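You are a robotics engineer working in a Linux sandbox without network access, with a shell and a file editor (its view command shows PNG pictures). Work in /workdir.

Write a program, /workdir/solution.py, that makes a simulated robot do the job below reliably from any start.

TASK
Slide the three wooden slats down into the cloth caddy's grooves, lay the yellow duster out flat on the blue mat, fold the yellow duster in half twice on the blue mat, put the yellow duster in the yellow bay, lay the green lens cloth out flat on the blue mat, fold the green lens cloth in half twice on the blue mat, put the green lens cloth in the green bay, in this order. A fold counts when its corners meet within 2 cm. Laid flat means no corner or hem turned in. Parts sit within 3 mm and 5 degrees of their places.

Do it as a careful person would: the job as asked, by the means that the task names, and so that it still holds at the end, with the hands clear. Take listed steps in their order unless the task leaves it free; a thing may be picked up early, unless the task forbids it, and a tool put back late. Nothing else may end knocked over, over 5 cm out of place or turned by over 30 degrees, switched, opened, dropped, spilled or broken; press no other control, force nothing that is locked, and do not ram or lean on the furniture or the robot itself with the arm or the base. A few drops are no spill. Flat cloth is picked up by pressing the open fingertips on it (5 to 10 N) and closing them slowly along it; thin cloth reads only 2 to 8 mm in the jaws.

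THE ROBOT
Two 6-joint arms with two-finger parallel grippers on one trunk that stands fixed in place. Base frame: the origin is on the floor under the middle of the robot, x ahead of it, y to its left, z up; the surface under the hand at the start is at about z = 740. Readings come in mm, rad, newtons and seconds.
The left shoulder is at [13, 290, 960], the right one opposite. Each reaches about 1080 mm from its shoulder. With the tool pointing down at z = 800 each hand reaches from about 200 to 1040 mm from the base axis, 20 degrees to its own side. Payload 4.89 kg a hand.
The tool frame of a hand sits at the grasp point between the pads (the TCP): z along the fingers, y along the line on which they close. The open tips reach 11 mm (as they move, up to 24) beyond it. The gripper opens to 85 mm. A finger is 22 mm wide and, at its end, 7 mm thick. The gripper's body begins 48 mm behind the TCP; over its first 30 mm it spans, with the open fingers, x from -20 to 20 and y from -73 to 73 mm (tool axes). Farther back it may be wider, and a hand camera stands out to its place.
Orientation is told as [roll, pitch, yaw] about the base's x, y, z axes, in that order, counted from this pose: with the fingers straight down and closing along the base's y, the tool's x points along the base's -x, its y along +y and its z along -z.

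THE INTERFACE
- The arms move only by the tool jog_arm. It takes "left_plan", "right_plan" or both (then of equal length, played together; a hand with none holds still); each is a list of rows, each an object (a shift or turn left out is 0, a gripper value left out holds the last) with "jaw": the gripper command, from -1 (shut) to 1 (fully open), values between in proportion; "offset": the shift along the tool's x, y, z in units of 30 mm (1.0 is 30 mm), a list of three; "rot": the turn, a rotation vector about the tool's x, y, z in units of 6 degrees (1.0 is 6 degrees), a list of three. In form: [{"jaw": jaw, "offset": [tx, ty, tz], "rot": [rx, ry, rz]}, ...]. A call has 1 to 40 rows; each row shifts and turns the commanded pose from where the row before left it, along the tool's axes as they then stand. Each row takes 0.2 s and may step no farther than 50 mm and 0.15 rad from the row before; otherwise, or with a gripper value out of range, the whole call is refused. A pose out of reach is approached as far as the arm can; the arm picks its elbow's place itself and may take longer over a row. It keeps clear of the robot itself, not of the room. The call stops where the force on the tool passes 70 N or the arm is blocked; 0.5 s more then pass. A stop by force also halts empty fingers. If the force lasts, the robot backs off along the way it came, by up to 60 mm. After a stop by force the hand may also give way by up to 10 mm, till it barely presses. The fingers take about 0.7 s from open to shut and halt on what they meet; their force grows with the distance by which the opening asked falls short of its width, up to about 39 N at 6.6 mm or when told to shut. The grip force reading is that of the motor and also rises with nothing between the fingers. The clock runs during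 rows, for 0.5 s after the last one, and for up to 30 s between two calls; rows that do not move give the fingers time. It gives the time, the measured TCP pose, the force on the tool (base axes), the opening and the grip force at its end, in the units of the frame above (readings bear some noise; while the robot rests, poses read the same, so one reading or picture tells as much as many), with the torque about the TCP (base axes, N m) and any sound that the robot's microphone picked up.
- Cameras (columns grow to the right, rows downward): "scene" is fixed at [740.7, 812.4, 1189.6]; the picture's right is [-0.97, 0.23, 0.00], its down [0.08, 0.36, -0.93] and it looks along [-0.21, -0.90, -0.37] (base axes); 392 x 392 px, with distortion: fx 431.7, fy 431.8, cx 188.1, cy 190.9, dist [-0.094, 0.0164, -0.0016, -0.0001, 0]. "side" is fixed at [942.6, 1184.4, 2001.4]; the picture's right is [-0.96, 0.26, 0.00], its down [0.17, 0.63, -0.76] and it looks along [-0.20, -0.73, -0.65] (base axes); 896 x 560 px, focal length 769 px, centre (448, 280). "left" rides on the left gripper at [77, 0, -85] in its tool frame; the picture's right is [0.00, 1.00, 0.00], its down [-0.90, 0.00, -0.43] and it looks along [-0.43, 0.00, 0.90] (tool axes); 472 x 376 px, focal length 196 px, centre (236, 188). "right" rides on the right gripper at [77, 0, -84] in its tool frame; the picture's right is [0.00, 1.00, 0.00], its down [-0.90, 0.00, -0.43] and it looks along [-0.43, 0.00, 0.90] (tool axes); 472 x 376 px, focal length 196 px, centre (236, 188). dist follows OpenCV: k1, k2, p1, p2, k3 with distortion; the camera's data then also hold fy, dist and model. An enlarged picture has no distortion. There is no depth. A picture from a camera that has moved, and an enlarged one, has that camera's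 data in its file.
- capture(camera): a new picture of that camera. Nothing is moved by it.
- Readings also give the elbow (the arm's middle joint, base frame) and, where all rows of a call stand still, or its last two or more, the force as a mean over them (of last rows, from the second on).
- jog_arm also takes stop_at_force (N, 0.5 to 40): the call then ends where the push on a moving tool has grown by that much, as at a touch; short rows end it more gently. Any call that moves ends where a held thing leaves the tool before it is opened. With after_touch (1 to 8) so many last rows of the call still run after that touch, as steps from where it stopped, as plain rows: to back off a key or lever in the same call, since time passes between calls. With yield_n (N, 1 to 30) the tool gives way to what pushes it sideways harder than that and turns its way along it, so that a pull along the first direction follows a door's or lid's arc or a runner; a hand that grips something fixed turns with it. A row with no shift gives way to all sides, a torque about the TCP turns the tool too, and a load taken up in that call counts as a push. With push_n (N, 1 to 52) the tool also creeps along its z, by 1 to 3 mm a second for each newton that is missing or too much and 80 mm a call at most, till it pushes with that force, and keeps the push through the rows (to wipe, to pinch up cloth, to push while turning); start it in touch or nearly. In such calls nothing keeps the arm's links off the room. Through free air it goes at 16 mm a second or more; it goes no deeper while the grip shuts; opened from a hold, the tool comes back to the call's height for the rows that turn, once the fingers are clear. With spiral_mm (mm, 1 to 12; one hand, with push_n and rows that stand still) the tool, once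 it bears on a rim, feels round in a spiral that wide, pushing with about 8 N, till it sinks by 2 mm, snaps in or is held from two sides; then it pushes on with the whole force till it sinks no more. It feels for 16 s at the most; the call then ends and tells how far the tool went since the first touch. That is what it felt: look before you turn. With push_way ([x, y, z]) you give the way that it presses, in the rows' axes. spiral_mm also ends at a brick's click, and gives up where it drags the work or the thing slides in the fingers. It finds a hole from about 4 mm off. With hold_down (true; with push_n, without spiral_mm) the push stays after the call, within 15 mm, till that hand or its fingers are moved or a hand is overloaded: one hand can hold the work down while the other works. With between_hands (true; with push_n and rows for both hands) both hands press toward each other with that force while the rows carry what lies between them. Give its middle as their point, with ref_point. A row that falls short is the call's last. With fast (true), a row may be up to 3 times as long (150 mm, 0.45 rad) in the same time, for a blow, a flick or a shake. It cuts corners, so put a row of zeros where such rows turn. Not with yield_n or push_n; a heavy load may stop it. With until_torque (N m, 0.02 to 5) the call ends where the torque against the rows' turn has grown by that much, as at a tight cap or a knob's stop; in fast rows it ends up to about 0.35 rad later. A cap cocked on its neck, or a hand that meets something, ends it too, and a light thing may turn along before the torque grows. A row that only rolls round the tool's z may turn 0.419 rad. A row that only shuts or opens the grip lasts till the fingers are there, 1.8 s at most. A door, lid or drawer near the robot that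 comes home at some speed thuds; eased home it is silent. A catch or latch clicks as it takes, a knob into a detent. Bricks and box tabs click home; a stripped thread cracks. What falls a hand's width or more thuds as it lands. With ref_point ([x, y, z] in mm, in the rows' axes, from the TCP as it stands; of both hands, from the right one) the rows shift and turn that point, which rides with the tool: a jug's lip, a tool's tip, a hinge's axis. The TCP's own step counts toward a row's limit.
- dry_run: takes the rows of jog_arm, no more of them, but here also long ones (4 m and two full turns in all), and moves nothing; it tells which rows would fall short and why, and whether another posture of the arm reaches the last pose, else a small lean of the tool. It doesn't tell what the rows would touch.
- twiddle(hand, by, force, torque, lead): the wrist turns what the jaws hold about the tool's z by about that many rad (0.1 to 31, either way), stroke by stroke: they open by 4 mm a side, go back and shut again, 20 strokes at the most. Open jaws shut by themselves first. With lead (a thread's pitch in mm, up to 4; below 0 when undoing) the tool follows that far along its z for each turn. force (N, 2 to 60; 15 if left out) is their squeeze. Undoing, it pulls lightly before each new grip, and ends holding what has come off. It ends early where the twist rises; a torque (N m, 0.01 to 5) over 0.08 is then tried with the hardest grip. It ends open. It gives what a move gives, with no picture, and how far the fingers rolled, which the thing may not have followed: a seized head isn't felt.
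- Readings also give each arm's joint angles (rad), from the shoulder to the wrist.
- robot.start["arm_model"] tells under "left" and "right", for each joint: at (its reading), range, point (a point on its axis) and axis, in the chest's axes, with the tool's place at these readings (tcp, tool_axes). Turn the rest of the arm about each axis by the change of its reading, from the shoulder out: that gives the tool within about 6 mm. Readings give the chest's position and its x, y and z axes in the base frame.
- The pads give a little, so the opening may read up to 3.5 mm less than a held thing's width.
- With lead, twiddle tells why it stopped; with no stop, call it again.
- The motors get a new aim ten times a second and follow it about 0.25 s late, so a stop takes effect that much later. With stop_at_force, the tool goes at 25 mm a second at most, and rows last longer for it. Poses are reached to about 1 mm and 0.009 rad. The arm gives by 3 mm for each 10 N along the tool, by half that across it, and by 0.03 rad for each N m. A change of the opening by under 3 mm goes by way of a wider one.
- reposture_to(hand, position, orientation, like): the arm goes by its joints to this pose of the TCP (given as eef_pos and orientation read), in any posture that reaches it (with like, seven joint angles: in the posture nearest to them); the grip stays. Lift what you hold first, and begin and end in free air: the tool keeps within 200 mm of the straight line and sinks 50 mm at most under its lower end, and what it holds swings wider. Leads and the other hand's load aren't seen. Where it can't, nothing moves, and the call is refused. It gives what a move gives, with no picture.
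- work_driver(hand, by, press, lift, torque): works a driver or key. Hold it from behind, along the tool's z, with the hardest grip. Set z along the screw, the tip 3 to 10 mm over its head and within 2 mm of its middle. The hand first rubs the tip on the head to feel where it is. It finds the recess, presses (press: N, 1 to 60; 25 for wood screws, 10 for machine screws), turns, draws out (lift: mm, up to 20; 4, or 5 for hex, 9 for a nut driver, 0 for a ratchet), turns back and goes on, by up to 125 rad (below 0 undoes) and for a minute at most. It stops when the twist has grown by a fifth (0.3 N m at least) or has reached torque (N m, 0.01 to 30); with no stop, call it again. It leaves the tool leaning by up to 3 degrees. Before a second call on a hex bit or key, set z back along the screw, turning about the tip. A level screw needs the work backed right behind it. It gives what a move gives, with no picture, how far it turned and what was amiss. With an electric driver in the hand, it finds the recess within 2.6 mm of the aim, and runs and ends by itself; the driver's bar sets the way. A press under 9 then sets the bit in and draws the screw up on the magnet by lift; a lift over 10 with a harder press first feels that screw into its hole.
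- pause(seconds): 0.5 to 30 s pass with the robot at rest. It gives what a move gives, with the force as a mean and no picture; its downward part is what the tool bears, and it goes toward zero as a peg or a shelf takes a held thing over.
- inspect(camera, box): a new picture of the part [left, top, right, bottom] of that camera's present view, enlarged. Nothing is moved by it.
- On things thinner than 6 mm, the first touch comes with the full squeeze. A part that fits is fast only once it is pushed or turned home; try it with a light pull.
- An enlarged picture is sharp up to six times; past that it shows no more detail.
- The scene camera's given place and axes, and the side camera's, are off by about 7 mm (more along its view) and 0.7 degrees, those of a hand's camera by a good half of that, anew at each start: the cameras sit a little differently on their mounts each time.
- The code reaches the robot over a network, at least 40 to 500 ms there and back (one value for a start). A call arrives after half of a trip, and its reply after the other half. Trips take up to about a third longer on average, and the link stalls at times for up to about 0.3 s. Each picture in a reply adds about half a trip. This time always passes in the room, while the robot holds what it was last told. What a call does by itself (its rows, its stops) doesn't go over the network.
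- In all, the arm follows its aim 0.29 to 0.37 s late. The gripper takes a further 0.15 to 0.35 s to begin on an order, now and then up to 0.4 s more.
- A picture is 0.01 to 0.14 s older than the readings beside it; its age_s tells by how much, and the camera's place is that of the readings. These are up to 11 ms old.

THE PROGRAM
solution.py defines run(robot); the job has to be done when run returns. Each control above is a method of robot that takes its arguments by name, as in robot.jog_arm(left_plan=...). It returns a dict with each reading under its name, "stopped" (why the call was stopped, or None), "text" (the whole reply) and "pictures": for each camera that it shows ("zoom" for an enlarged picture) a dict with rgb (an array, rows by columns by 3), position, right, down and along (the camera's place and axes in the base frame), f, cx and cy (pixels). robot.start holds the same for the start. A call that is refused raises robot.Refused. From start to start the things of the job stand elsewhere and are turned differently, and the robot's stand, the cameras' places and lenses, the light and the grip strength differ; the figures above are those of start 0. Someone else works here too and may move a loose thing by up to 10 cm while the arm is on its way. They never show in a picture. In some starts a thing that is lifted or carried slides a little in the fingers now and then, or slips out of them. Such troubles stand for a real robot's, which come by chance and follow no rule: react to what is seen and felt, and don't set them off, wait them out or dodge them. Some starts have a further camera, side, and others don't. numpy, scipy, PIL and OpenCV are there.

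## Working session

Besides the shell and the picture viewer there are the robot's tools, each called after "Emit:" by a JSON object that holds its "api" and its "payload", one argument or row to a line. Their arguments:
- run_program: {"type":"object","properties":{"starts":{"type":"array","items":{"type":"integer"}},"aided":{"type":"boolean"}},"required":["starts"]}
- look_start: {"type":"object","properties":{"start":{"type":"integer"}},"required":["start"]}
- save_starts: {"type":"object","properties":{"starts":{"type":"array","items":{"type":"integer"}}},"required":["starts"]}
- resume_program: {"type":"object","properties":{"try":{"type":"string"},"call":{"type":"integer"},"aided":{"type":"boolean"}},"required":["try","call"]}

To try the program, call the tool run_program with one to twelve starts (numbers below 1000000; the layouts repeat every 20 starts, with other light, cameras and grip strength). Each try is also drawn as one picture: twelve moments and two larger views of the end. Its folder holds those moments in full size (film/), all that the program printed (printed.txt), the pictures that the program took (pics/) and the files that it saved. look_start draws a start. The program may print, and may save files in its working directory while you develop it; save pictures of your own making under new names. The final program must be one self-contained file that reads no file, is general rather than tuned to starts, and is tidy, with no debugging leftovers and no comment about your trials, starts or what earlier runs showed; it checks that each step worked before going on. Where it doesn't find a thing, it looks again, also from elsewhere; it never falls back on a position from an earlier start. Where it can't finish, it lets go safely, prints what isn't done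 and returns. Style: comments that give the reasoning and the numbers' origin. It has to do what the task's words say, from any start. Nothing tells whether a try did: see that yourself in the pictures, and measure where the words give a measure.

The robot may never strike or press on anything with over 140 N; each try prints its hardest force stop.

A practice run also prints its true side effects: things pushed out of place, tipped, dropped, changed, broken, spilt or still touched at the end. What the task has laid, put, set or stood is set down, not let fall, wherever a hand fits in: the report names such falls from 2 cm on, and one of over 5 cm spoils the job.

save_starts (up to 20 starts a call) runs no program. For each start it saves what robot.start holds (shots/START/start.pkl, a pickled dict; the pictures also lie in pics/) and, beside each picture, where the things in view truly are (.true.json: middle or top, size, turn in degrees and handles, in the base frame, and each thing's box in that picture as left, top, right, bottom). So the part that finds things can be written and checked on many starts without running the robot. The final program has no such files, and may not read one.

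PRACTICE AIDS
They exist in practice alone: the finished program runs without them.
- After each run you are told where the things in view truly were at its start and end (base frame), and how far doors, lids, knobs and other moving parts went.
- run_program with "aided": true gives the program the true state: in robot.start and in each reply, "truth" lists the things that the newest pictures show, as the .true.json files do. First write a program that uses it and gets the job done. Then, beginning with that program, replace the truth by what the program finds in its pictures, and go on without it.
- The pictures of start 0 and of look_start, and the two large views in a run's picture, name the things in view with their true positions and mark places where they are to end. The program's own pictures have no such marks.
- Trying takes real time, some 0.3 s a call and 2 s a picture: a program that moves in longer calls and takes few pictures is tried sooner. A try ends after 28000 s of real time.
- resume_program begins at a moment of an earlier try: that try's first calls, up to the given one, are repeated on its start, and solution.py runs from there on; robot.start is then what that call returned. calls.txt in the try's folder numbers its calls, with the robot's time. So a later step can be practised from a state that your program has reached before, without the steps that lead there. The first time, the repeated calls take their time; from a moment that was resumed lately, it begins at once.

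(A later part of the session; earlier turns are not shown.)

```bash
cd /workdir; ls runs/023_start2/pics | head -60 | tr '\n' ' '; sed -n '/t=110/,/t=165/p' runs/023_start2/log.txt | cut -c1-190; echo; sed -n '/t=7[0-9]/,/t=102/p' runs/023_start4/log.txt | cut -c1-220 | head -20; grep -n -E "inspect|capture" runs/023_start2/calls.txt | head -40 | tr '\n' ';'
```

```text
000_left.json 000_left.png 000_right.json 000_right.png 000_scene.json 000_scene.png 000_side.json 000_side.png 002_left.json 002_left.png 003_right.json 003_right.png 006_left.json 006_left.png 007_right.json 007_right.png 010_left.json 010_left.png 012_left.json 012_left.png 015_right.json 015_right.png 017_right.json 017_right.png 020_right.json 020_right.png 022_right.json 022_right.png 025_right.json 025_right.png 028_zoom.json 028_zoom.png 030_zoom.json 030_zoom.png 034_zoom.json 034_zoom.png 038_zoom.json 038_zoom.png 039_right.json 039_right.png 052_zoom.json 052_zoom.png 054_zoom.json 054_zoom.png 058_zoom.json 058_zoom.png 062_zoom.json 062_zoom.png 063_right.json 063_right.png 079_zoom.json 079_zoom.png 081_zoom.json 081_zoom.png 087_zoom.json 087_zoom.png 092_left.json 092_left.png 093_right.json 093_right.png #t=110 proud -0.20000000000004547
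   t=111.1 w=235 r n3 p[ 539.7 -179.4  859.6] e[-0.6  0.3  0.6] F[-0.4  0.3  1.3] o0.0 |   
   t=117.0 w=245 r n25 p[484.7 163.4 961.3] e[-1.2  1.   1.3] F[-0.2 -0.9 -0.6] o34.1 |   
   t=119.7 w=250 r n6 p[480.1 122.4 822.9] e[-1.  -0.3  0.9] F[-0.6  0.1  0. ] o34.1 |   
   t=122.6 w=256 r n8 p[478.1 123.7 783.4] e[-3.   1.   1.4] F[-0.3 -0.6  0. ] o34.1 |  {'stop_at_force': 8} 
   t=123.6 w=258 r n1 p[482.7 122.4 781.5] e[ 1.6 -0.3 -0.5] F[ 0.2  0.3 -0.1] o34.1 |   
   t=124.7 w=260 r n1 p[480.4 123.3 782.8] e[-0.7  0.6  0.8] F[0.1 0.1 0.3] o34.1 |   
   t=126.4 w=264 r n1 p[480.4 123.4 781.5] e[-0.7  0.7 -0.5] F[ 0.4 -0.3  0.1] o11.8 |   
#t=126 bias [ 0.8  0.3 -0. ]
   t=129.1 w=274 r n5 p[482.  122.2 852.2] e[ 0.9 -0.5  0.2] F[-0.2  0.1  0.3] o0.0 |   stopped in row 5 (right hand): the held thing left the tool; the commanded pose is now the measured on
   t=134.8 w=282 r n24 p[ 352.3 -183.   849.9] e[-0.  -0.1 -0.5] F[ 0.9 -0.3  0.4] o0.0 |   
   t=138.7 w=288 l n15 p[ 481.   198.4 1121.2] e[ 0.  -1.6  1.2] F[-0.1 -0.4  0.5] o85.2 | r n15 p[ 481.5 -200.4 1119. ] e[ 0.5 -0.4 -1. ] F[-0.6 -0.1  0.2] o84.6 |   
   t=142.1 w=294 l n8 p[ 701.5  199.7 1121. ] e[ 0.5 -0.3  1. ] F[-0.8 -0.3 -0.5] o85.2 | r n8 p[ 701.2 -200.2 1119.1] e[ 0.2 -0.2 -0.9] F[ 1.2 -0.3 -0.2] o84.6 |   
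   t=147.7 w=304 r n13 p[481.9 161.8 960. ] e[-0.3 -0.5  0. ] F[0.5 0.7 0.5] o33.7 |   
   t=150.3 w=308 r n6 p[477.5 119.6 821. ] e[-0.1 -0.9 -1. ] F[ 0.6 -0.7 -0.2] o33.7 |   
   t=153.2 w=313 r n8 p[477.8 120.4 782.1] e[ 0.2 -0.1  0.1] F[ 0.7 -0.3  0.6] o33.7 |  {'stop_at_force': 8} 
   t=154.9 w=315 r n1 p[477.8 120.5 782.3] e[0.2 0.  0.3] F[-0.1 -0.   0.3] o12.1 |   
#t=155 bias [1.4 0.3 0. ]
   t=157.3 w=323 r n5 p[477.9 120.7 851.1] e[ 0.3  0.2 -0.9] F[ 0.8 -0.2  0.1] o12.1 |   
   t=163.0 w=351 r n24 p[ 352.2 -181.7  850.8] e[-0.1  0.4 -0.4] F[-0.1  0.  -0.5] o12.1 |   
#t=163 held (array([-2.1, -0.2, -0. ]), array([ 0. , -0. ,  0.2]))
#t=163 caddy [ 540.3 -179.7] 1.08 inf
   t=166.9 w=361 r n10 p[ 538.9 -212.2 1078.7] e[-1.4  0.4 -0.3] F[ 0.4  0.2 -0.4] o12.1 |   
#t=167 caddy [ 540.3 -176.2] 0.8 0.29
   t=170.3 w=369 r n9 p[ 351.9 -174.9  851. ] e[-0.4  0.8 -0. ] F[-0.6 -0.1 -0.5] o12.1 |   
#t=170 held (array([-0.8,  0.4, -0. ]), array([-0. , -0. ,  0.2]))
#t=170 caddy [ 540.3 -176.2] 0.8 inf
   t=174.2 w=378 r n10 p[ 539.4 -209.  1078.5] e[-0.9  0.1 -0.5] F[ 0.2 -0.2 -0.2] o12.1 |   
#t=174 caddy [ 540.6 -176.1] 0.82 0.29
   t=177.5 w=386 r n9 p[ 351.6 -174.8  851.7] e[-0.9  0.9  0.7] F[ 0.4 -0.2 -0.4] o12.1 |   
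#t=178 held (array([-0.9,  0.5, -0. ]), array([0. , 0. , 0.3]))
#t=178 caddy [ 540.6 -176.1] 0.82 inf
   t=181.4 w=395 r n10 p[ 541.2 -208.7 1078.6] e[ 0.6  0.3 -0.4] F[ 0.4 -0.  -0.3] o12.1 |   
#t=181 caddy [ 540.4 -176.1] 0.82 0.27
   t=184.7 w=403 r n9 p[ 353.9 -176.   851.7] e[ 1.5 -0.3  0.7] F[-0.3 -0.4 -0.9] o12.1 |   
#t=185 held (array([-1.2, -1. , -0. ]), array([ 0. , -0. , -0.1]))
#t=185 caddy [ 540.4 -176.1] 0.82 inf
   t=188.6 w=412 r n10 p[ 540.4 -208.1 1077.5] e[ 0.   0.9 -1.5] F[ 0.1  0.1 -0.2] o12.1 |   
#t=189 caddy [ 540.3 -175.9] 0.85 0.21
   t=192.0 w=419 r n9 p[ 352.8 -174.   850.4] e[ 0.6  1.6 -0.6] F[ 1.   0.3 -0.5] o12.1 |   
#t=192 held None
#t=192 caddy [ 540.3 -175.9] 0.85 inf
   t=195.9 w=429 r n10 p[ 541.  -208.9 1077.2] e[ 0.7 -0.1 -1.8] F[ 0.   0.  -0.6] o12.1 |   
#t=196 caddy [ 540.4 -176.2] 0.84 0.28
   t=199.3 w=437 r n9 p[ 352.  -174.9  850.7] e[-0.4  0.9 -0.3] F[ 0.   0.  -1.2] o12.1 |   
#t=199 SLAT TROUBLE a slat wouldn't go into its groove
   t=200.7 w=439 r n1 p[ 352.  -174.9  850.8] e[-0.4  0.9 -0.2] F[ 0.   0.  -0.1] o40.0 |   
   t=202.4 w=441 r n4 p[ 352.4 -175.7  948.7] e[ 0.   0.1 -1.3] F[ 0.9  0.8 -0.6] o40.0 |   
#t=202 SLATS DONE ['X'] {'stow': 'Y'}
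   t=206.1 w=446 l n14 p[ 481.5  200.6 1119.4] e[ 0.5  0.6 -0.6] F[0.8 0.6 0.1] o85.2 | r n14 p[ 480.6 -200.3 1119.5] e[-0.4 -0.3 -0.5] F[-0.4  0.1 -0.3] o85.2 |   
   t=209.5 w=453 l n8 p[ 700.9  198.2 1120.5] e[-0.1 -1.8  0.5] F[ 0.2 -0.3 -0.8] o85.2 | r n8 p[ 700.  -200.6 1119. ] e[-1.  -0.6 -1. ] F[ 0.1  0.6 -0.3] o85.2 |   
#t=210 spot [565. 148.] 214.79861552839452
   t=214.1 w=462 l n11 p[ 430.6  477.2 1079.2] e[ 0.6 -2.8 -0.8] F[ 0.9 -0.5 -0.3] o85.2 | r n11 p[ 529.1  -36.5 1073.5] e[-0.9  0.1 -1.5] F[ 0.3  0.4 -0.8] o85.2 |   
#t=214 pic 1 TRUE d[171 175 180 204 228 285] z[11 17  1  1] top 65.0
#t=214 outline None 0.315 [122.2 238.  195.9 177.1] [ 3.6 74.4 50.9  3.2] [68.6 66.9 45.5  2.2] 6 24
#t=214 scores [167, 147, 140]
#t=214 lay False -0.6663811506388506 {'left': 0.114131508323011, 'right': 0.07335215761894753} {'left': 0.3, 'right': 0.3} -0.35 -0.0
   t=222.9 w=477 l n18 p[489.8  59.8 801. ] e[ 0.7 -3.  -0.2] F[-0.1 -0.6  0.4] o31.5 | r n18 p[435.2  -6.1 801.2] e[-1.2  0.2  0. ] F[-0.1 -0.2 -0.5] o32.6 |   
#t=223 bare 0
   t=225.3 w=484 l n3 p[489.4  60.  770.4] e[ 0.3 -2.8  0.2] F[ 0.5 -0.1  0.7] o31.5 | r n3 p[435.4  -5.9 769.7] e[-1.   0.4 -0.5] F[ 1.   0.2 -0.2] o32.6 |   
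   t=226.8 w=491 l n3 p[489.4  58.6 766.6] e[ 0.3 -4.2 -3.6] F[0.2 0.9 4.8] o32.1 | r n3 p[435.8  -4.2 766.6] e[-0.6  2.1 -3.6] F[-0.6 -0.6  3.5] o32.6 |  {'push_n': 7.0} 
   t=230.3 w=509 l n13 p[502.8  50.3 767.4] e[-0.2  0.2  0.8] F[-1.5  1.2  7. ] o2.7 | r n13 p[448.6 -12.6 767.2] e[-0.4  0.6  0.6] F[-1.6  0.7  7.3] o2.8 |  {'push_n': 7.0} 
   t=232.6 w=523 l n4 p[501.5  54.1 788. ] e[-1.2 -0.3 -3.2] F[-0.6  0.4  0. ] o2.7 | r n4 p[450.6 -15.5 788.2] e[ 0.9 -0.3 -3. ] F[ 0.6 -0.6  0.2] o2.0 |   
#t=233 pinched [2.7, 2.8] [2.7, 2.0]
   t=236.5 w=541 l n15 p[ 786.5  113.1 1096.4] e[-0.9 -0.3 -1.2] F[ 0.  -0.2  0.4] o2.7 | r n15 p[ 758.5   31.  1093.3] e[ 1.2 -0.2 -4.3] F[0.1 0.2 0. ] o2.0 |   
   t=238.2 w=549 l n40 p[ 786.8  115.1 1095.8] e[-24.9 -65.1  -1.8] F[-0.7 -1.  -0.5] o2.7 | r n40 p[ 758.3   29.1 1093.5] e[25.3 64.7 -4.1] F[1.  1.5 0.1] o2.0 |  {'stop_at_force': 3} stopp
#t=238 stretched 77 1.5 True
   t=239.2 w=554 l n1 p[ 787.2  112.9 1098. ] e[0.2 0.5 0.4] F[0.3 1.1 0.3] o2.7 | r n1 p[ 758.    32.4 1097.1] e[ 0.3  0.2 -0.5] F[0.5 0.5 0. ] o2.0 |   
   t=244.3 w=582 l n21 p[447.7 236.1 772. ] e[ 0.3 -0.2 -0.2] F[ 0.5 -0.3  0.9] o2.7 | r n21 p[419.4 155.8 770.7] e[ 1.2 -0.4 -1.5] F[0.9 0.  0.8] o2.0 |   
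   t=245.8 w=588 l n3 p[448.1 234.9 769.1] e[ 0.7 -1.4 -3.1] F[-0.1  0.1  0.3] o2.7 | r n3 p[419.7 156.8 767.9] e[ 1.5  0.6 -4.3] F[0.4 0.1 1.9] o2.0 |  {'push_n': 4.0} 
   t=248.7 w=600 l n10 p[432.2 239.2 766.3] e[ 0.1 -1.6 -2.8] F[-0.2 -0.6  4.4] o34.8 | r n10 p[404.3 162.7 766.6] e[ 0.6  0.1 -1.3] F[ 0.8 -0.4  2.9] o33.9 |  {'push_n': 4.0} 
   t=250.2 w=606 l n3 p[433.3 243.9 766.3] e[-0.6  0.   0. ] F[-0.4 -2.2  6.5] o34.8 | r n3 p[402.6 159.7 766.6] e[0.  1.7 0. ] F[0.4 0.7 5.1] o33.9 |  {'push_n': 4.0} 
   t=252.1 w=612 l n5 p[433.4 243.9 834.6] e[ 0.1  0.  -1.7] F[-0.4  0.1  0. ] o34.5 | r n5 p[402.8 158.1 834.1] e[ 0.2 -1.6 -2.5] F[ 0.2 -0.4 -0.8] o33.9 |   
   t=255.8 w=616 r n14 p[ 431.3 -310.3 1079.8] e[ 1.3 -0.3 -0.2] F[ 0.   0.2 -0.5] o33.9 |   
   t=260.3 w=621 l n18 p[ 599.   147.8 1071.6] e[ 1.1 -0.2 -3.4] F[ 0.3 -0.4  0. ] o34.5 |   
#t=260 pic 2 TRUE d[115 187 240 276 288 326] z[4 1 1 2] top 48.0
#t=260 outline face up 0.552 [319.6 234.7 227.8 124.8] [ 7.9 44.5  3.  14.1] [33.3 30.6 11.   7.2] 3 32
#t=260 scores [183, 175, 163]
#t=260 lay False 1.3391414611913488 {'right': -0.2093690205392753, 'left': -0.15869300032615685} {'right': 0.0, 'left': 0.0} 0.0 -0.0
   t=266.6 w=631 l n22 p[440.5 226.4 796.2] e[ 0.7  0.4 -2.8] F[0.4 0.6 0.2] o31.5 | r n22 p[646.2 175.7 796.7] e[ 0.6 -1.6 -2.3] F[ 0.1 -0.4  0.6] o31.9 |   
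#t=267 bare 0
   t=269.0 w=638 l n3 p[440.2 226.1 766.1] e[ 0.4  0.1 -1.9] F[-0.8  0.5  3.5] o31.5 | r n3 p[645.5 176.6 765.4] e[-0.1 -0.7 -2.6] F[-0.4  0.3 -0.3] o32.3 |   
   t=270.5 w=646 l n3 p[440.1 226.1 765.9] e[ 0.3  0.1 -2.1] F[-0.9  0.5  6.2] o32.5 | r n3 p[645.3 176.5 764.8] e[-0.3 -0.8 -3.2] F[-0.6 -0.6  6. ] o32.3 |  {'push_n': 7.0} 
   t=274.0 w=666 l n13 p[434.3 211.6 766.9] e[0.2 0.3 1. ] F[0.9 1.8 6.9] o1.9 | r n13 p[638.4 162.7 765.7] e[-0.1  0.7  0.9] F[0.7 1.8 7.1] o2.7 |  {'push_n': 7.0} 
   t=276.1 w=673 l n3 p[433.8 210.  785.8] e[ 0.1 -1.2 -3.2] F[ 0.5  0.4 -0.8] o0.1 | r n3 p[638.3 162.3 785.8] e[-0.5 -0.5 -3.2] F[-0.5 -0.1 -0.2] o2.7 |   
#t=276 pinched [2.7, 1.9] [2.7, 0.1]
   t=277.6 w=680 l n3 p[433.7 211.  767.4] e[-0.  -0.2 -2.6] F[-0.2 -0.6  0.6] o0.1 | r n3 p[638.1 162.3 766.1] e[-0.7 -0.5 -3.9] F[-0.5 -0.3 -0.5] o2.7 |   
   t=279.1 w=688 l n3 p[433.8 211.2 766.8] e[ 0.1  0.  -3.2] F[-0.3  0.1  3.3] o0.1 | r n3 p[638.3 162.2 765.5] e[-0.5 -0.6 -4.5] F[-0.8 -0.5  3.7] o2.7 |  {'push_n': 4.0} 
   t=282.0 w=702 l n10 p[439.5 226.5 765.6] e[-0.7 -0.5 -1.2] F[-0.5 -0.7  3.7] o35.1 | r n10 p[646.1 177.5 764.8] e[ 0.6 -0.1 -0.7] F[-0.6 -1.1  3. ] o33.5 |  {'push_n': 4.0} 
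   t=283.9 w=711 l n5 p[439.8 227.1 834.2] e[ 0.3  0.6 -1.4] F[ 0.4 -0.3  0.9] o34.3 | r n5 p[646.3 177.7 833.4] e[ 0.2  0.2 -1.4] F[-0.7  0.   0.7] o33.5 |   
   t=289.5 w=721 l n23 p[ 572.   139.5 1073.8] e[ 0.1  0.2 -1.2] F[ 0.3  0.7 -0.6] o34.3 | r n23 p[ 429.5 -307.9 1080.5] e[-0.5  2.1  0.5] F[-0.5 -0.2  0.7] o33.5 |   
#t=290 pic 3 TRUE d[130 186 244 271 279 334] z[13  1  1  3] top 47.0
#t=290 outline None 0.578 [302.  235.7 236.8 142.7] [13.  41.5  8.   4. ] [31.5 31.   5.2  6.1] 3 28
#t=290 scores [261, 242, 234]
#t=290 lay False 1.2355558631225598 {'right': -0.11003653425369864, 'left': -0.037517327496241926} {'right': 0.0, 'left': 0.0} 0.0 -0.0
   t=296.0 w=734 l n22 p[448.9 248.2 797. ] e[-0.6  1.4 -2. ] F[-0.6  0.1 -0.3] o32.4 | r n22 p[651.8 176.  798. ] e[-1.2  0.2 -1. ] F[ 0.5 -0.2  0.5] o31.4 |   
#t=296 bare 0
   t=298.4 w=742 l n3 p[449.9 246.7 767.2] e[ 0.4 -0.1 -0.8] F[-1.  -0.1 -0.3] o32.4 | r n3 p[653.4 174.3 767.1] e[ 0.4 -1.5 -0.9] F[ 0.  -0.1  1.1] o31.4 |   
   t=299.9 w=750 l n3 p[449.8 246.5 765.4] e[ 0.3 -0.3 -2.6] F[-1.   0.1  6.3] o33.0 | r n3 p[653.1 175.3 764.8] e[ 0.1 -0.5 -3.2] F[-0.9 -0.9  5.2] o31.8 |  {'push_n': 7.0} 
   t=303.4 w=776 l n13 p[444.3 231.8 767.5] e[0.4 0.2 2.1] F[1.2 1.1 6.2] o2.7 | r n13 p[647.6 161.8 765.6] e[1.4 0.9 0.8] F[0.2 1.8 6.7] o3.0 |  {'push_n': 7.0} 
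   t=304.8 w=784 l n3 p[442.5 231.9 786.6] e[-1.2  0.  -2.4] F[ 0.6 -0.4 -0.7] o1.7 | r n3 p[645.2 160.  785.1] e[-0.9 -1.4 -3.9] F[ 0.2  0.2 -0.5] o3.0 |   
#t=305 pinched [3.0, 2.7] [3.0, 1.7]
   t=309.1 w=802 l n17 p[ 370.8  254.  1040.3] e[-0.2 -1.2 -1.7] F[ 0.4  0.  -0.2] o1.7 | r n17 p[ 371.8   44.2 1039.5] e[ 0.8  3.4 -2.5] F[0.4 0.1 0.1] o3.0 |   
   t=311.4 w=811 l n20 p[ 370.6  262.6 1040.6] e[ -0.4 -26.9  -1.4] F[-0.5 -1.6 -0.7] o1.7 | r n20 p[ 370.8   34.4 1040.7] e[-0.2 27.9 -1.3] F[ 0.2  1.9 -0.5] o3.0 |  {'stop_at_force': 3} st
#t=311 stretched 228 1.8 True
   t=312.5 w=815 l n1 p[ 371.2  259.8 1041.6] e[ 0.2  0.5 -0.4] F[-0.3  0.4 -0.2] o1.7 | r n1 p[ 371.3   36.6 1041.5] e[ 0.3 -0.1 -0.5] F[ 1.6  0.1 -0.5] o3.0 |   
   t=317.0 w=836 l n18 p[679.4 258.3 769.9] e[ 0.4 -1.  -0.1] F[-0.7 -0.1  3.4] o2.5 | r n18 p[678.4  36.7 768.8] e[-0.6  0.  -1.2] F[0.4 0.1 0.9] o3.1 |   
   t=318.5 w=843 l n3 p[679.4 258.3 769.8] e[ 0.4 -1.  -0.2] F[-1.  -0.2  4. ] o2.5 | r n3 p[678.2  36.9 767.1] e[-0.8  0.2 -2.9] F[ 0.2 -0.   1. ] o2.8 |  {'push_n': 4.0} 
   t=321.4 w=854 l n10 p[695.7 258.9 766.1] e[-0.7  0.7 -3.7] F[-0.7 -0.   4.1] o34.4 | r n10 p[694.9  37.4 764.5] e[-0.3  0.6 -2.6] F[-0.7  0.5  3.4] o34.4 |  {'push_n': 4.0} 
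   t=322.9 w=859 l n3 p[695.6 262.6 766.1] e[-0.1 -1.3  0. ] F[-0.9 -2.   2.9] o33.9 | r n3 p[694.6  33.1 764.5] e[-0.3  0.7  0. ] F[-0.7  3.1  4. ] o34.4 |  {'push_n': 4.0} 
   t=324.8 w=864 l n5 p[695.6 263.5 834.5] e[ 0.   0.9 -1.6] F[ 1.1 -0.5  0.2] o33.8 | r n5 p[694.   33.1 833.1] e[-0.6  0.  -1.4] F[-0.2  1.3 -0.2] o34.1 |   
   t=328.8 w=869 l n15 p[ 597.6  148.6 1073.2] e[-0.3  0.6 -1.8] F[-0.3 -0.3 -0.2] o33.8 | r n15 p[ 426.7 -308.  1079. ] e[-3.3  2.  -1. ] F[ 0.3  0.5 -0.8] o34.1 |   
#t=329 pic 4 TRUE d[217 256 260 276 347 364] z[1 3 2 1] top 21.0
#t=329 outline face up 0.906 [274.7 252.3 269.6 244. ] [ 2.9  4.5  0.5 23.4] [ 2.5  3.1  9.8 18.8] 11 2
#t=329 lay True -1.5507989928217458 {'right': 0.0, 'left': 0.0} {'right': 0.0, 'left': 0.17} -0.7 -0.0
   t=335.8 w=880 l n25 p[663.2  74.7 798.3] e[-0.4  0.9 -2.2] F[ 0.4 -0.1 -0.2] o32.4 | r n25 p[476.4  69.8 796.4] e[-0.9 -0.3 -2.6] F[0.2 0.6 0. ] o31.9 |   
#t=336 bare 0
   t=338.1 w=887 l n3 p[663.7  75.6 767.4] e[ 0.1  1.8 -2.1] F[ 0.  -0.1  1.1] o32.4 | r n3 p[477.2  71.2 765.5] e[-0.1  1.1 -2.5] F[0.2 0.1 0. ] o31.9 |   
   t=339.6 w=893 l n3 p[663.5  75.3 765.9] e[-0.1  1.5 -3.6] F[0.  0.5 6.1] o33.0 | r n3 p[477.5  71.1 764.6] e[ 0.2  1.  -3.4] F[0.2 0.1 5.7] o32.5 |  {'push_n': 7.0} 
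   t=343.1 w=914 l n13 p[663.5  91.  768.6] e[ 0.3 -0.3  2.7] F[ 0.6 -1.3  8.9] o2.3 | r n13 p[477.9  86.7 765.4] e[ 0.7 -0.4  0.8] F[ 0.6 -2.   7.3] o2.0 |  {'push_n': 7.0} 
   t=344.6 w=923 l n3 p[662.4  90.3 786.1] e[-0.9  0.5 -4.4] F[ 0.2 -0.4  0.3] o1.9 | r n3 p[476.7  85.1 786.5] e[-0.3 -1.  -2.5] F[ 1.3 -0.2  1.7] o2.0 |   
#t=345 pinched [2.0, 2.3] [2.0, 1.9]
   t=348.1 w=948 l n13 p[ 762.4  106.8 1004.2] e[ 1.1 -0.3 -4.3] F[-1.4 -0.6 -0.5] o1.5 | r n13 p[ 640.4  -35.6 1004.5] e[-0.9 -0.2 -2.5] F[ 1.8  1.7 -0.5] o2.0 |   
   t=352.2 w=977 l n16 p[553.4 283.4 770.1] e[ 0.9  0.4 -1.4] F[ 0.  -2.3  4.2] o1.5 | r n16 p[430.7 140.1 767.9] e[-1.8 -0.4 -2.1] F[2.4 2.2 0.5] o2.0 |   
   t=354.8 w=990 l n1 p[553.  282.9 771.1] e[ 0.5 -0.1 -0.4] F[-0.2 -0.4  0.5] o31.5 | r n1 p[430.8 139.7 767.9] e[-1.7 -0.8 -2.1] F[0.4 0.5 0.4] o32.0 |   
   t=356.6 w=999 l n5 p[552.9 283.1 837.7] e[ 0.4  0.1 -3.8] F[-0.2  0.1  0.2] o31.5 | r n5 p[429.9 139.5 837.5] e[-2.6 -1.  -2.5] F[-0.1  0.7 -0.4] o32.0 |   
   t=361.6 w=1007 l n20 p[ 599.6  148.5 1071.3] e[ 1.7  0.5 -3.7] F[ 0.3 -0.6  0.4] o31.5 | r n20 p[ 430.3 -311.4 1075.3] e[ 0.3 -1.4 -4.7] F[ 0.   0.1 -0.2] o32.0 |   
#t=362 pic 5 TRUE d[192 221 239 254 311 332] z[14 12  1  1] top 38.0
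#t=362 outline face down 0.756 [228.  275.  220.4 236.7] [ 3.   1.  24.4  4.8] [ 1.3 12.3 13.5  1.6] 7 14
#t=362 lay False -0.6531305993159542 {'right': 0.0, 'left': 0.0} {'right': 0.0, 'left': 0.0} 0.0 -0.0
   t=367.4 w=1019 l n19 p[695.4 200.8 794.3] e[ 0.2  0.2 -4.7] F[ 0.  -0.3 -0.5] o31.5 | r n19 p[577.7   7.3 796.1] e[-0.8 -0.2 -2.9] F[-0.7  0.2  0.5] o32.0 |   
< truncated lines 132-189 >
...F[-0.1  0.   0.4] o32.6 | r n3 p[473.4  37.8 767.5] e[-1.3 -0.4 -0.5] F[0.1 0.  1.3] o32.5 |   
   t=479.6 w=1450 l n3 p[669.4  67.  765.8] e[-0.8  0.2 -3.7] F[-0.2  0.3  7. ] o32.6 | r n3 p[473.2  38.  764.4] e[-1.5 -0.2 -3.6] F[-1.1 -0.6  7.2] o33.0 |  {'push_n': 7.0} 
   t=483.1 w=1466 l n13 p[667.4  82.3 766.4] e[ 0.3 -0.5  0.6] F[-1.  -2.   7.2] o1.8 | r n13 p[472.   53.2 765.3] e[ 1.1 -0.6  0.9] F[ 1.3 -1.9  6.6] o2.2 |  {'push_n': 7.0} 
   t=484.6 w=1474 l n3 p[666.8  83.  786.3] e[-1.1  0.4 -4.2] F[-0.2 -0.7 -0.6] o1.8 | r n3 p[471.5  54.6 785. ] e[-0.9  0.5 -4. ] F[-0.4 -0.4  0.5] o2.2 |   
#t=485 pinched [2.2, 1.8] [2.2, 1.8]
   t=489.1 w=1504 l n17 p[ 739.   249.4 1005.4] e[-2.5  0.6 -3.1] F[ 0.3 -2.4  0. ] o1.8 | r n17 p[ 740.6   49.6 1000.9] e[-0.9 -1.6 -6.1] F[-0.1  2.  -1.1] o2.2 |   
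   t=493.2 w=1532 l n16 p[466.4 248.9 768.8] e[-2.1  0.1 -2.7] F[ 0.7 -0.4  0.4] o1.8 | r n16 p[468.4  52.  767.7] e[-0.1  0.8 -2.3] F[0.2 0.4 2.5] o2.2 |   
   t=494.7 w=1541 l n1 p[466.5 248.9 769. ] e[-2.   0.1 -2.5] F[ 0.  -0.4  0.2] o32.0 | r n1 p[468.6  51.8 767. ] e[ 0.1  0.6 -3. ] F[-0.2  0.4  1.8] o32.0 |   
   t=496.6 w=1548 l n5 p[466.1 248.9 837.7] e[-2.4  0.1 -3.8] F[ 0.2 -0.1 -0.5] o32.0 | r n5 p[468.4  51.6 836.6] e[-0.1  0.4 -3.4] F[-0.1 -0.4  0.3] o32.0 |   
   t=500.5 w=1554 l n15 p[ 597.2  148.2 1070.6] e[-0.7  0.2 -4.4] F[-0.4 -1.   0.4] o32.0 | r n15 p[ 428.4 -310.6 1075.8] e[-1.6 -0.6 -4.2] F[-0.1  0.1  0. ] o32.0 |   
#t=500 pic 9 TRUE d[199 207 259 272 333 336] z[1 1 1 1] top 26.0
#t=500 outline face down 0.77 [269.  217.3 271.  212. ] [ 1.7 17.8  7.2  5.5] [13.8  7.5  4.3  1.2] 4 2
#t=500 lay False 0.005799911980340244 {'right': 0.0, 'left': 0.0} {'right': 0.0, 'left': 0.0} 0.0 -0.0
   t=505.4 w=1563 l n15 p[654.  275.4 795.1] e[-1.8  1.1 -3.9] F[-0.3 -0.4  0.8] o32.0 | r n15 p[632.4  54.1 794. ] e[ 0.   0.1 -5. ] F[ 0.3 -0.4 -0.4] o32.0 |   
#t=505 bare 0
   t=508.1 w=1572 l n4 p[654.5 276.4 765.2] e[-1.3  2.1 -2.8] F[-1.4  0.6  2.8] o32.0 | r n4 p[656.8  28.9 765. ] e[-0.5 -0.5 -3. ] F[-0.1  0.4  3.8] o32.0 |   
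   t=509.5 w=1578 l n3 p[654.5 276.4 765. ] e[-1.3  2.1 -3. ] F[-0.8  0.6  5.5] o32.3 | r n3 p[656.8  29.  764.8] e[-0.5 -0.4 -3.2] F[-1.2 -0.1  5.4] o32.1 |  {'push_n': 7.0} 
   t=513.0 w=1597 l n13 p[638.7 276.  765.7] e[ 0.2 -0.2  0.7] F[ 1.5 -1.   6.7] o3.7 | r n13 p[640.8  29.7 765.3] e[-0.   0.7  0.5] F[1.9 0.6 6.6] o0.0 |  {'push_n': 7.0} 
#t=513 pinched [0.0, 3.7] [0.0, 3.7]
   t=514.5 w=1604 l n3 p[638.2 275.6 765.8] e[-0.5 -0.4  0.1] F[ 0.7 -0.4  4.8] o3.7 | r n3 p[640.3  29.8 765.4] e[-0.5  0.1  0.1] F[1.4 0.3 5. ] o0.0 |  {'push_n': 4.0} 
   t=517.4 w=1625 l n10 p[655.3 276.5 764.6] e[ 0.1  0.7 -1.2] F[-1.   0.2  3.8] o34.0 | r n10 p[656.7  29.3 764.7] e[-0.6 -0.5 -0.7] F[-0.8  0.1  3.9] o34.0 |  {'push_n': 4.0} 
   t=519.3 w=1634 l n5 p[654.6 275.2 833.8] e[-0.7 -1.3 -0.8] F[-0.1  0.1  0.3] o34.0 | r n5 p[657.7  30.1 832.5] e[ 1.   0.8 -2.2] F[ 0.1  0.2 -0.4] o34.0 |   
   t=523.3 w=1644 l n15 p[ 604.3  149.2 1072.9] e[-0.7 -1.2 -2.1] F[ 0.3  0.2 -0.2] o34.0 | r n15 p[ 431.3 -308.2 1081. ] e[1.3 1.8 1. ] F[ 1.1 -0.1  0.3] o34.0 |   
#t=523 pic 10 TRUE d[204 205 265 276 338 340] z[1 1 1 1] top 24.0
#t=523 outline None 0.78 [275.7 219.2 273.2 208.2] [ 2.1 20.1  3.4  3.2] [15.8  8.9  1.7  1.3] 2 3
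#t=523 lay True 0.020672375508216767 {'right': 0.0, 'left': 0.0} {'right': 0.0, 'left': 0.0} 0.0 -0.0
   t=528.2 w=1659 l n15 p[631.8 251.1 796.4] e[-0.3 -0.6 -2.6] F[-0.2 -0.1  0.5] o32.0 | r n15 p[638.3  49.2 798.3] e[ 2.   0.6 -0.7] F[1.1 0.9 0.1] o32.7 |   
#t=528 bare 0
   t=530.6 w=1670 l n3 p[631.8 251.1 765.3] e[-0.3 -0.6 -2.7] F[ 0.1 -0.1  0.9] o32.0 | r n3 p[637.3  47.9 766.4] e[ 1.  -0.7 -1.6] F[-0.9 -0.2  0.3] o32.7 |   
   t=532.1 w=1681 l n3 p[632.1 251.3 764.5] e[-0.  -0.4 -3.5] F[-1.4  0.3  6.1] o32.2 | r n3 p[637.6  48.2 764.4] e[ 1.3 -0.4 -3.6] F[-0.8 -0.8  4.9] o32.5 |  {'push_n': 7.0} 
   t=535.6 w=1711 l n13 p[616.8 251.6 765.5] e[0.7 0.6 1. ] F[ 1.8 -0.2  6.5] o2.9 | r n13 p[622.8  47.7 765.6] e[ 1.2 -0.2  1.2] F[ 1.9 -0.1  7.2] o4.2 |  {'push_n': 7.0} 
   t=537.8 w=1727 l n3 p[614.9 250.1 786.6] e[-1.3 -1.3 -2.4] F[0.6 0.1 0.3] o2.0 | r n3 p[619.   47.6 785.1] e[-1.4 -0.6 -3.9] F[-0.5  0.   0.5] o1.8 |   
#t=538 pinched [4.2, 2.9] [1.8, 2.0]
   t=540.7 w=1756 l n10 p[ 740.8  247.4 1002.6] e[-0.7 -2.2 -4.4] F[-1.  -1.1 -0.6] o2.0 | r n10 p[ 741.7   47.8 1001.1] e[ 0.2  1.4 -5.9] F[-0.4 -0.1 -0.6] o1.8 |   
   t=544.8 w=1796 l n16 p[467.3 248.6 767.6] e[-1.2 -1.  -2.4] F[ 0.6  0.6 -0.1] o2.0 | r n16 p[467.9  46.5 767.5] e[-0.6  0.1 -2.5] F[-0.1  0.7 -0.1] o1.8 |   
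   t=546.5 w=1807 l n1 p[467.4 248.6 767.6] e[-1.1 -1.  -2.4] F[0.  0.1 0.1] o32.0 | r n1 p[468.9  46.6 767.7] e[ 0.4  0.2 -2.3] F[-0.1 -0.1  0. ] o32.1 |   
   t=548.4 w=1817 l n5 p[468.9 249.8 836.7] e[ 0.4  0.2 -3.3] F[ 0.1 -0.8  0.5] o32.0 | r n5 p[468.6  46.6 837.7] e[ 0.1  0.2 -2.3] F[-0.4  1.   0.2] o32.1 |   
   t=552.3 w=1827 l n15 p[ 599.1  147.4 1072. ] e[ 1.2 -0.6 -3. ] F[ 0.2 -0.2 -0.5] o32.0 | r n15 p[ 430.5 -309.8 1077.5] e[ 0.5  0.2 -2.5] F[-0.6  0.1  0. ] o32.1 |   
#t=552 pic 11 TRUE d[213 228 273 274 351 352] z[13  1  1  1] top 15.0
#t=552 outline face down 0.832 [276.4 221.1 271.7 229.4] [2.6 1.  5.6 2.7] [1.4 3.  3.2 1.2] 3 2
#t=552 lay False -0.00027394637134481314 {'right': 0.0, 'left': 0.0} {'right': 0.0, 'left': 0.0} 0.0 -0.0
   t=557.1 w=1840 l n14 p[668.4 269.7 796.1] e[ 2.2 -1.2 -2.9] F[-0.5 -0.1  0.3] o32.0 | r n14 p[665.5  26.1 794.8] e[-0.7  1.  -4.2] F[-0.1  0.2 -0.4] o32.1 |   
#t=557 bare 0
   t=559.5 w=1850 l n3 p[666.3 270.2 764.8] e[ 0.1 -0.7 -3.2] F[-0.6 -0.2  2.9] o32.0 | r n3 p[664.4  25.7 765.3] e[-1.8  0.6 -2.7] F[ 0.1 -0.2  1.2] o32.1 |   
   t=561.0 w=1858 l n3 p[666.3 270.2 764.7] e[ 0.1 -0.7 -3.3] F[-0.2  0.3  5.2] o32.2 | r n3 p[664.6  25.6 764.8] e[-1.6  0.5 -3.2] F[-1.3 -1.   7. ] o32.4 |  {'push_n': 7.0} 
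   t=564.5 w=1884 l n13 p[651.8 270.9 765.7] e[1.5 0.7 1. ] F[ 1.4 -0.3  6.5] o4.1 | r n13 p[649.3  26.2 765.8] e[0.7 0.6 1. ] F[1.4 0.5 7.1] o1.9 |  {'push_n': 7.0} 
   t=566.0 w=1895 l n3 p[648.2 270.9 785.3] e[-2.   0.  -3.7] F[-0.8 -0.4 -0.3] o2.8 | r n3 p[648.6  24.8 785.9] e[-1.6 -0.3 -3.1] F[ 0.   0.9 -0.3] o1.9 |   
#t=566 pinched [1.9, 4.1] [1.9, 2.8]
   t=569.5 w=1924 l n13 p[ 370.6  270.9 1039. ] e[-0.4  0.  -3. ] F[-0.8 -0.9 -0.5] o2.8 | r n13 p[ 370.2   24.4 1039. ] e[-0.8 -0.7 -3. ] F[ 0.1  1.  -0.4] o1.9 |   
   t=571.2 w=1931 l n11 p[ 370.2  272.7 1039.9] e[ -0.8 -16.8  -2.1] F[ 0.2 -2.5  0.6] o2.8 | r n11 p[ 370.9   21.5 1040.1] e[-0.1 15.  -1.9] F[-0.4  2.2 -0.3] o1.9 |  {'stop_at_force': 3} s
#t=571 stretched 251 2.4 True
   t=572.4 w=1936 l n1 p[ 371.4  270.7 1041.7] e[ 0.4  0.3 -0.3] F[ 0.4 -0.6 -0.5] o2.8 | r n1 p[ 371.3   25.7 1042.1] e[0.3 0.1 0.1] F[ 0.1 -0.1  0. ] o1.9 |   
   t=577.0 w=1957 l n18 p[679.4 270.  770.6] e[ 0.4 -0.4  0.6] F[ 0.4 -0.3  0.6] o2.8 | r n18 p[678.8  25.5 769.3] e[-0.2 -0.1 -0.7] F[0.  0.5 0.1] o1.9 |   
   t=578.4 w=1964 l n3 p[679.3 270.2 767.2] e[ 0.3 -0.2 -2.8] F[ 0.  -0.3  0.7] o2.8 | r n3 p[678.9  25.5 766.4] e[-0.1 -0.1 -3.6] F[ 0.3 -0.1  1.3] o1.9 |  {'push_n': 4.0} 
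   t=581.3 w=1976 l n10 p[695.9 270.6 764.6] e[-0.4  0.4 -2.6] F[-1.3 -0.4  4.6] o34.1 | r n10 p[695.5  25.4 764.7] e[-0.4 -0.2 -1.7] F[-1.2  0.4  3. ] o34.2 |  {'push_n': 4.0} 
   t=582.8 w=1981 l n3 p[696.6 274.4 764.4] e[ 0.7 -1.2 -0.2] F[ 0.3 -1.1  5.5] o34.1 | r n3 p[695.4  20.6 764.6] e[-0.1  0.2 -0.1] F[-0.1  0.9  2.6] o34.2 |  {'push_n': 4.0} 
   t=584.7 w=1986 l n5 p[695.8 275.7 832.7] e[-0.8  1.3 -1.7] F[-1.2  0.4  0.1] o34.1 | r n5 p[694.8  20.9 833.3] e[-0.6  0.3 -1.3] F[ 0.2  0.  -0.3] o34.2 |   
   t=588.7 w=1992 l n15 p[ 597.5  149.1 1073.5] e[-0.4  1.1 -1.5] F[-0.9 -0.1 -0.8] o34.1 | r n15 p[ 429.1 -308.3 1080.4] e[-0.9  1.7  0.4] F[ 0.  -0.5  0. ] o34.2 |   
#t=589 pic 12 TRUE d[267 269 269 276 378 387] z[1 8 1 1] top 10.0
#t=589 outline face up 0.982 [271.8 274.5 258.1 274.2] [0.8 4.2 8.6 2.2] [1.5 6.7 4.4 1.2] 8 3
#t=589 lay True -0.010426390364171034 {'left': 0.0, 'right': 0.0} {'left': 0.0, 'right': 0.0} 0.0 -0.0
   t=593.7 w=2000 l n15 p[491.6 261.2 798. ] e[ 0.4  1.3 -1. ] F[ 0.4 -0.1  0. ] o32.3 | r n15 p[488.7  56.  797.9] e[-0.3  0.3 -1.1] F[0.8 0.5 0.4] o32.3 |   
#t=594 bare 0
   t=596.1 w=2007 l n3 p[490.5 262.  766.3] e[-0.7  2.1 -1.7] F[-0.4  0.2  0.2] o32.3 | r n3 p[488.9  55.9 766.3] e[-0.1  0.2 -1.7] F[-1.1  0.  -0.5] o32.3 |   
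   t=597.6 w=2013 l n3 p[490.9 262.  764.5] e[-0.3  2.1 -3.5] F[-0.4  0.   6.1] o32.9 | r n3 p[489.3  56.2 764.6] e[ 0.3  0.5 -3.4] F[-0.8 -1.1  5.5] o32.8 |  {'push_n': 7.0} 
   t=601.1 w=2027 l n13 p[506.8 261.1 765.2] e[-0.1 -0.7  0.7] F[-1.2 -0.4  7. ] o2.7 | r n13 p[504.5  56.7 765.5] e[-0.8  0.6  0.9] F[-1.8  0.9  7.4] o2.2 |  {'push_n': 7.0} 
   t=602.6 w=2034 l n3 p[505.8 259.8 786.6] e[-1.4  0.1 -2.4] F[0.9 0.5 0.7] o2.4 | r n3 p[504.7  54.2 785.5] e[-0.3 -1.3 -3.5] F[-0.8  0.5  0. ] o2.2 |   
#t=603 pinched [2.7, 2.2] [2.4, 2.2]
   t=605.5 w=2047 l n10 p[ 387.7  250.1 1005.1] e[-0.8  0.  -1.9] F[-0.3 -0.8  0.6] o2.4 | r n10 p[ 388.    46.6 1004.8] e[-0.5  0.7 -2.2] F[-0.6  0.7 -0.3] o2.2 |   
   t=609.7 w=2068 l n16 p[661.2 251.3 768.2] e[-0.3  1.2 -1.8] F[-0.7 -0.2  0.2] o2.4 | r n16 p[661.7  44.3 766.9] e[ 0.2 -1.6 -3.1] F[ 0.8 -0.3  0. ] o2.2 |   
   t=611.4 w=2074 l n1 p[661.1 251.3 768.4] e[-0.4  1.2 -1.6] F[-0.2  0.1  0. ] o32.7 | r n1 p[661.6  44.3 766.9] e[ 0.1 -1.6 -3.1] F[-0.1  0.  -0.1] o32.3 |   
   t=613.3 w=2079 l n5 p[660.7 251.2 838.5] e[-0.8  1.1 -1.5] F[-0.4  0.1  0.4] o32.7 | r n5 p[661.1  45.4 836.9] e[-0.4 -0.5 -3.1] F[0.2 0.2 0.1] o32.3 |   
#t=613 TROUBLE it couldn't be laid flat
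   t=617.3 w=2084 l n15 p[ 597.1  148.5 1074. ] e[-0.8  0.5 -1. ] F[-0.2 -0.2  0.2] o32.7 | r n15 p[ 427.8 -309.7 1078.6] e[-2.2  0.3 -1.4] F[ 0.1 -0.1 -0.3] o32.3 |   
#t=617 pic 13 TRUE d[223 229 270 275 350 358] z[12  6 12  9] top 15.0
#t=617 fold 1.5731006165438597 {'right': 4.440892098500626e-16, 'left': 4.440892098500626e-16} {'right': 0.0, 'left': 0.0} -0.7 [-0.8  0.6]
   t=624.6 w=2102 l n25 p[457.  145.  796.6] e[-0.3  0.5 -2.4] F[-0.2 -0.1 -0.3] o38.3 | r n25 p[660.7 141.6 795.1] e[ 0.3 -3.4 -3.9] F[-0.7  0.2  0.7] o38.2 |   
#t=625 bare 0
   t=627.0 w=2112 l n3 p[456.5 144.6 766.4] e[-0.8  0.1 -1.6] F[-0.5 -0.1 -0.3] o38.3 | r n3 p[661.2 144.4 765.2] e[ 0.8 -0.6 -2.8] F[ 0.5 -0.6  1. ] o38.2 |   
   t=628.5 w=2122 l n3 p[456.3 144.4 764.1] e[-1.  -0.1 -3.9] F[-0.7  0.3  5.4] o39.1 | r n3 p[661.5 144.3 764.5] e[ 1.1 -0.7 -3.5] F[-0.7 -1.1  5.6] o39.0 |  {'push_n': 7.0} 
   t=632.2 w=2150 l n14 p[457.2 126.2 765.5] e[0.7 0.8 1.4] F[0.3 1.9 6.7] o2.3 | r n14 p[661.4 126.5 766. ] e[-0.1  1.2  1.5] F[-0.4  1.3  7.1] o2.5 |  {'push_n': 7.0} 
   t=633.7 w=2162 l n3 p[456.6 126.2 785.8] e[-0.8  0.7 -3.2] F[-0.7  0.4  0.4] o2.3 | r n3 p[660.5 124.1 785.4] e[ 0.1 -1.9 -3.6] F[ 0.2 -0.4  0.3] o2.5 |   
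#t=634 pinched [2.5, 2.3] [2.5, 2.3]
   t=639.2 w=2209 l n23 p[720.3 150.3 908.7] e[ 0.2  0.3 -3. ] F[-0.1  0.4 -0.5] o2.3 | r n23 p[590.2  -6.4 908.1] e[ 0.8 -1.2 -3.6] F[ 0.1 -0.2  0.2] o2.5 |   
#t=639 EXC Traceback (most recent call last):
  File "solution.py", line 1718, in run
    try: f(Tap(robot))
         ~^^^^^^^^^^^^
  File "solution.py", line 1783, in run
    try: cloth(site,colour)
         ~~~~~^^^^^^^^^^^^^
  File "solution.py", line 1760, in cloth
    w.fold(o,q,hems,(-0.7,-0.45,0.7,0.0)); o=w.look(); q=qn('fold1',o)
    ~~~~~~^^^^^^^^^^^^^^^^^^^^^^^^^^^^^^^
  File "solution.py", line 1607, in fold
    spy(self.arms, 'scene', path[1].middle - UP * 70, 160, 'hang')
    ~~~^^^^^^^^^^^^^^^^^^^^^^^^^^^^^^^^^^^^^^^^^^^^^^^^^^^^^^^^^^^
  File "solution.py", line 1729, in spy
    p = arms.robot.inspect(camera=cam, box=[int(u - r), int(v - r), int(u + r), int(v + r)])['pictures']['zoom']['rgb']
        ~~~~~~~~~~~~~~~~~~^^^^^^^^^^^^^^^^^^^^^^^^^^^^^^^^^^^^^^^^^^^^^^^^^^^^^^^^^^^^^^^^^^
  File "solution.py", line 1737, in call
    r = getattr(s._r, n)(**k)
           ~~~~~~~~~~~~^^
Refused: -32 is not a number from 0 to 392


   t=73.0 w=158 r n16 p[ 612.2 -174.   850.4] e[-1.4  0.8 -0.4] F[ 0.2  0.6 -0.8] o12.1 |   
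#t=73 held (array([-0.9, -0.2,  0. ]), array([ 0. ,  0. , -0.4]))
#t=73 caddy [ 425.2 -172.2] -1.09 0.22
   t=74.7 w=163 r n3 p[ 612.1 -174.2  831.3] e[-1.1  0.3 -0.5] F[-0.3  0.4 -0.7] o12.1 |   
   t=75.6 w=165 r n1 p[ 613.1 -174.7  832.5] e[-0.1 -0.2  0.7] F[ 0.3  0.2 -0.4] o12.1 |   
   t=76.4 w=166 r n1 p[ 613.5 -173.6  831.1] e[ 0.3  0.9 -0.7] F[ 0.3 -0.2 -0.8] o12.1 |   
   t=77.3 w=167 r n1 p[ 613.  -175.   832.2] e[-0.2 -0.5  0.4] F[ 0.1 -0.2 -1.6] o12.1 |   
   t=80.5 w=173 r n13 p[ 613.  -175.2  811.4] e[-0.2  0.1 -0.5] F[ 0.2  0.4 -1.3] o12.1 |  {'stop_at_force': 12} 
   t=82.6 w=179 r n7 p[ 613.3 -174.7  785.7] e[0.1 0.9 4.8] F[-1.7  1.5  9.5] o12.1 |  {'stop_at_force': 12} 
#t=83 seat 1 -0.2 False
   t=84.2 w=182 r n1 p[ 613.3 -174.7  785.7] e[0.1 0.9 4.8] F[-0.2  0.3  0.4] o34.1 |   
   t=85.7 w=185 r n4 p[ 612.6 -175.5  851.6] e[-0.6  0.1  0.7] F[0.  0.4 0. ] o34.1 |   
   t=89.2 w=190 l n14 p[ 429.6  480.9 1080.1] e[-0.4  0.9  0.1] F[ 0.9 -1.4 -0.2] o85.2 | r n14 p[576.3 103.5 961.9] e[ 0.  -0.3  1.9] F[0.4 0.1 0. ] o34.1 |   
   t=91.3 w=195 r n6 p[531.1 106.8 824. ] e[-0.5  0.4  2. ] F[-0.9 -0.2 -0.6] o34.1 |   
   t=93.7 w=200 r n8 p[531.1 106.7 783.5] e[-0.5  0.3  1.5] F[-0.6 -0.7 -0.3] o34.1 |  {'stop_at_force': 8} 
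   t=94.5 w=201 r n1 p[532.1 106.4 782.8] e[ 0.5 -0.   0.8] F[ 0.  -0.7  0.5] o34.1 |   
   t=95.8 w=204 r n1 p[532.1 106.4 782.9] e[ 0.5 -0.   0.9] F[ 0.1 -0.1  0.2] o11.9 |   
#t=96 bias [ 0.4 -0.5 -0. ]
   t=97.6 w=208 r n5 p[531.3 106.5 852.4] e[-0.3  0.1  0.4] F[-0.3 -0.1 -0.4] o11.9 |   
   t=99.5 w=212 r n13 p[482.6 -22.4 855.3] e[ 57.4 149.1   3.5] F[-0.6  0.1  0.3] o0.0 |   stopped in row 7 (right hand): the held thing left the tool; the commanded pose is now the measured one
2:2 2.7 s capture;3:3 3.2 s capture;5:5 6.3 s capture;6:6 6.8 s capture;8:8 11.7 s capture;10:10 16.1 s capture;12:12 21.1 s capture;14:14 24.1 s capture;16:16 28.4 s capture;18:18 32.8 s capture;20:20 35.7 s capture;22:22 42.5 s inspect;24:24 45.3 s inspect;27:27 50.1 s inspect;30:30 55.4 s inspect;31:31 55.9 s capture;41:41 76.3 s inspect;43:43 79.0 s inspect;46:46 83.4 s inspect;49:49 91.7 s inspect;50:50 92.2 s capture;62:62 117.3 s inspect;64:64 119.9 s inspect;69:69 126.7 s inspect;73:73 139.0 s capture;74:74 139.4 s capture;76:76 142.4 s capture;77:77 142.8 s capture;79:79 148.0 s inspect;81:81 150.6 s inspect;84:84 155.2 s inspect;87:87 163.3 s inspect;88:88 163.8 s capture;90:90 167.2 s capture;92:92 170.6 s inspect;93:93 171.1 s capture;95:95 174.4 s capture;97:97 177.8 s inspect;98:98 178.3 s capture;100:100 181.7 s capture;
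```

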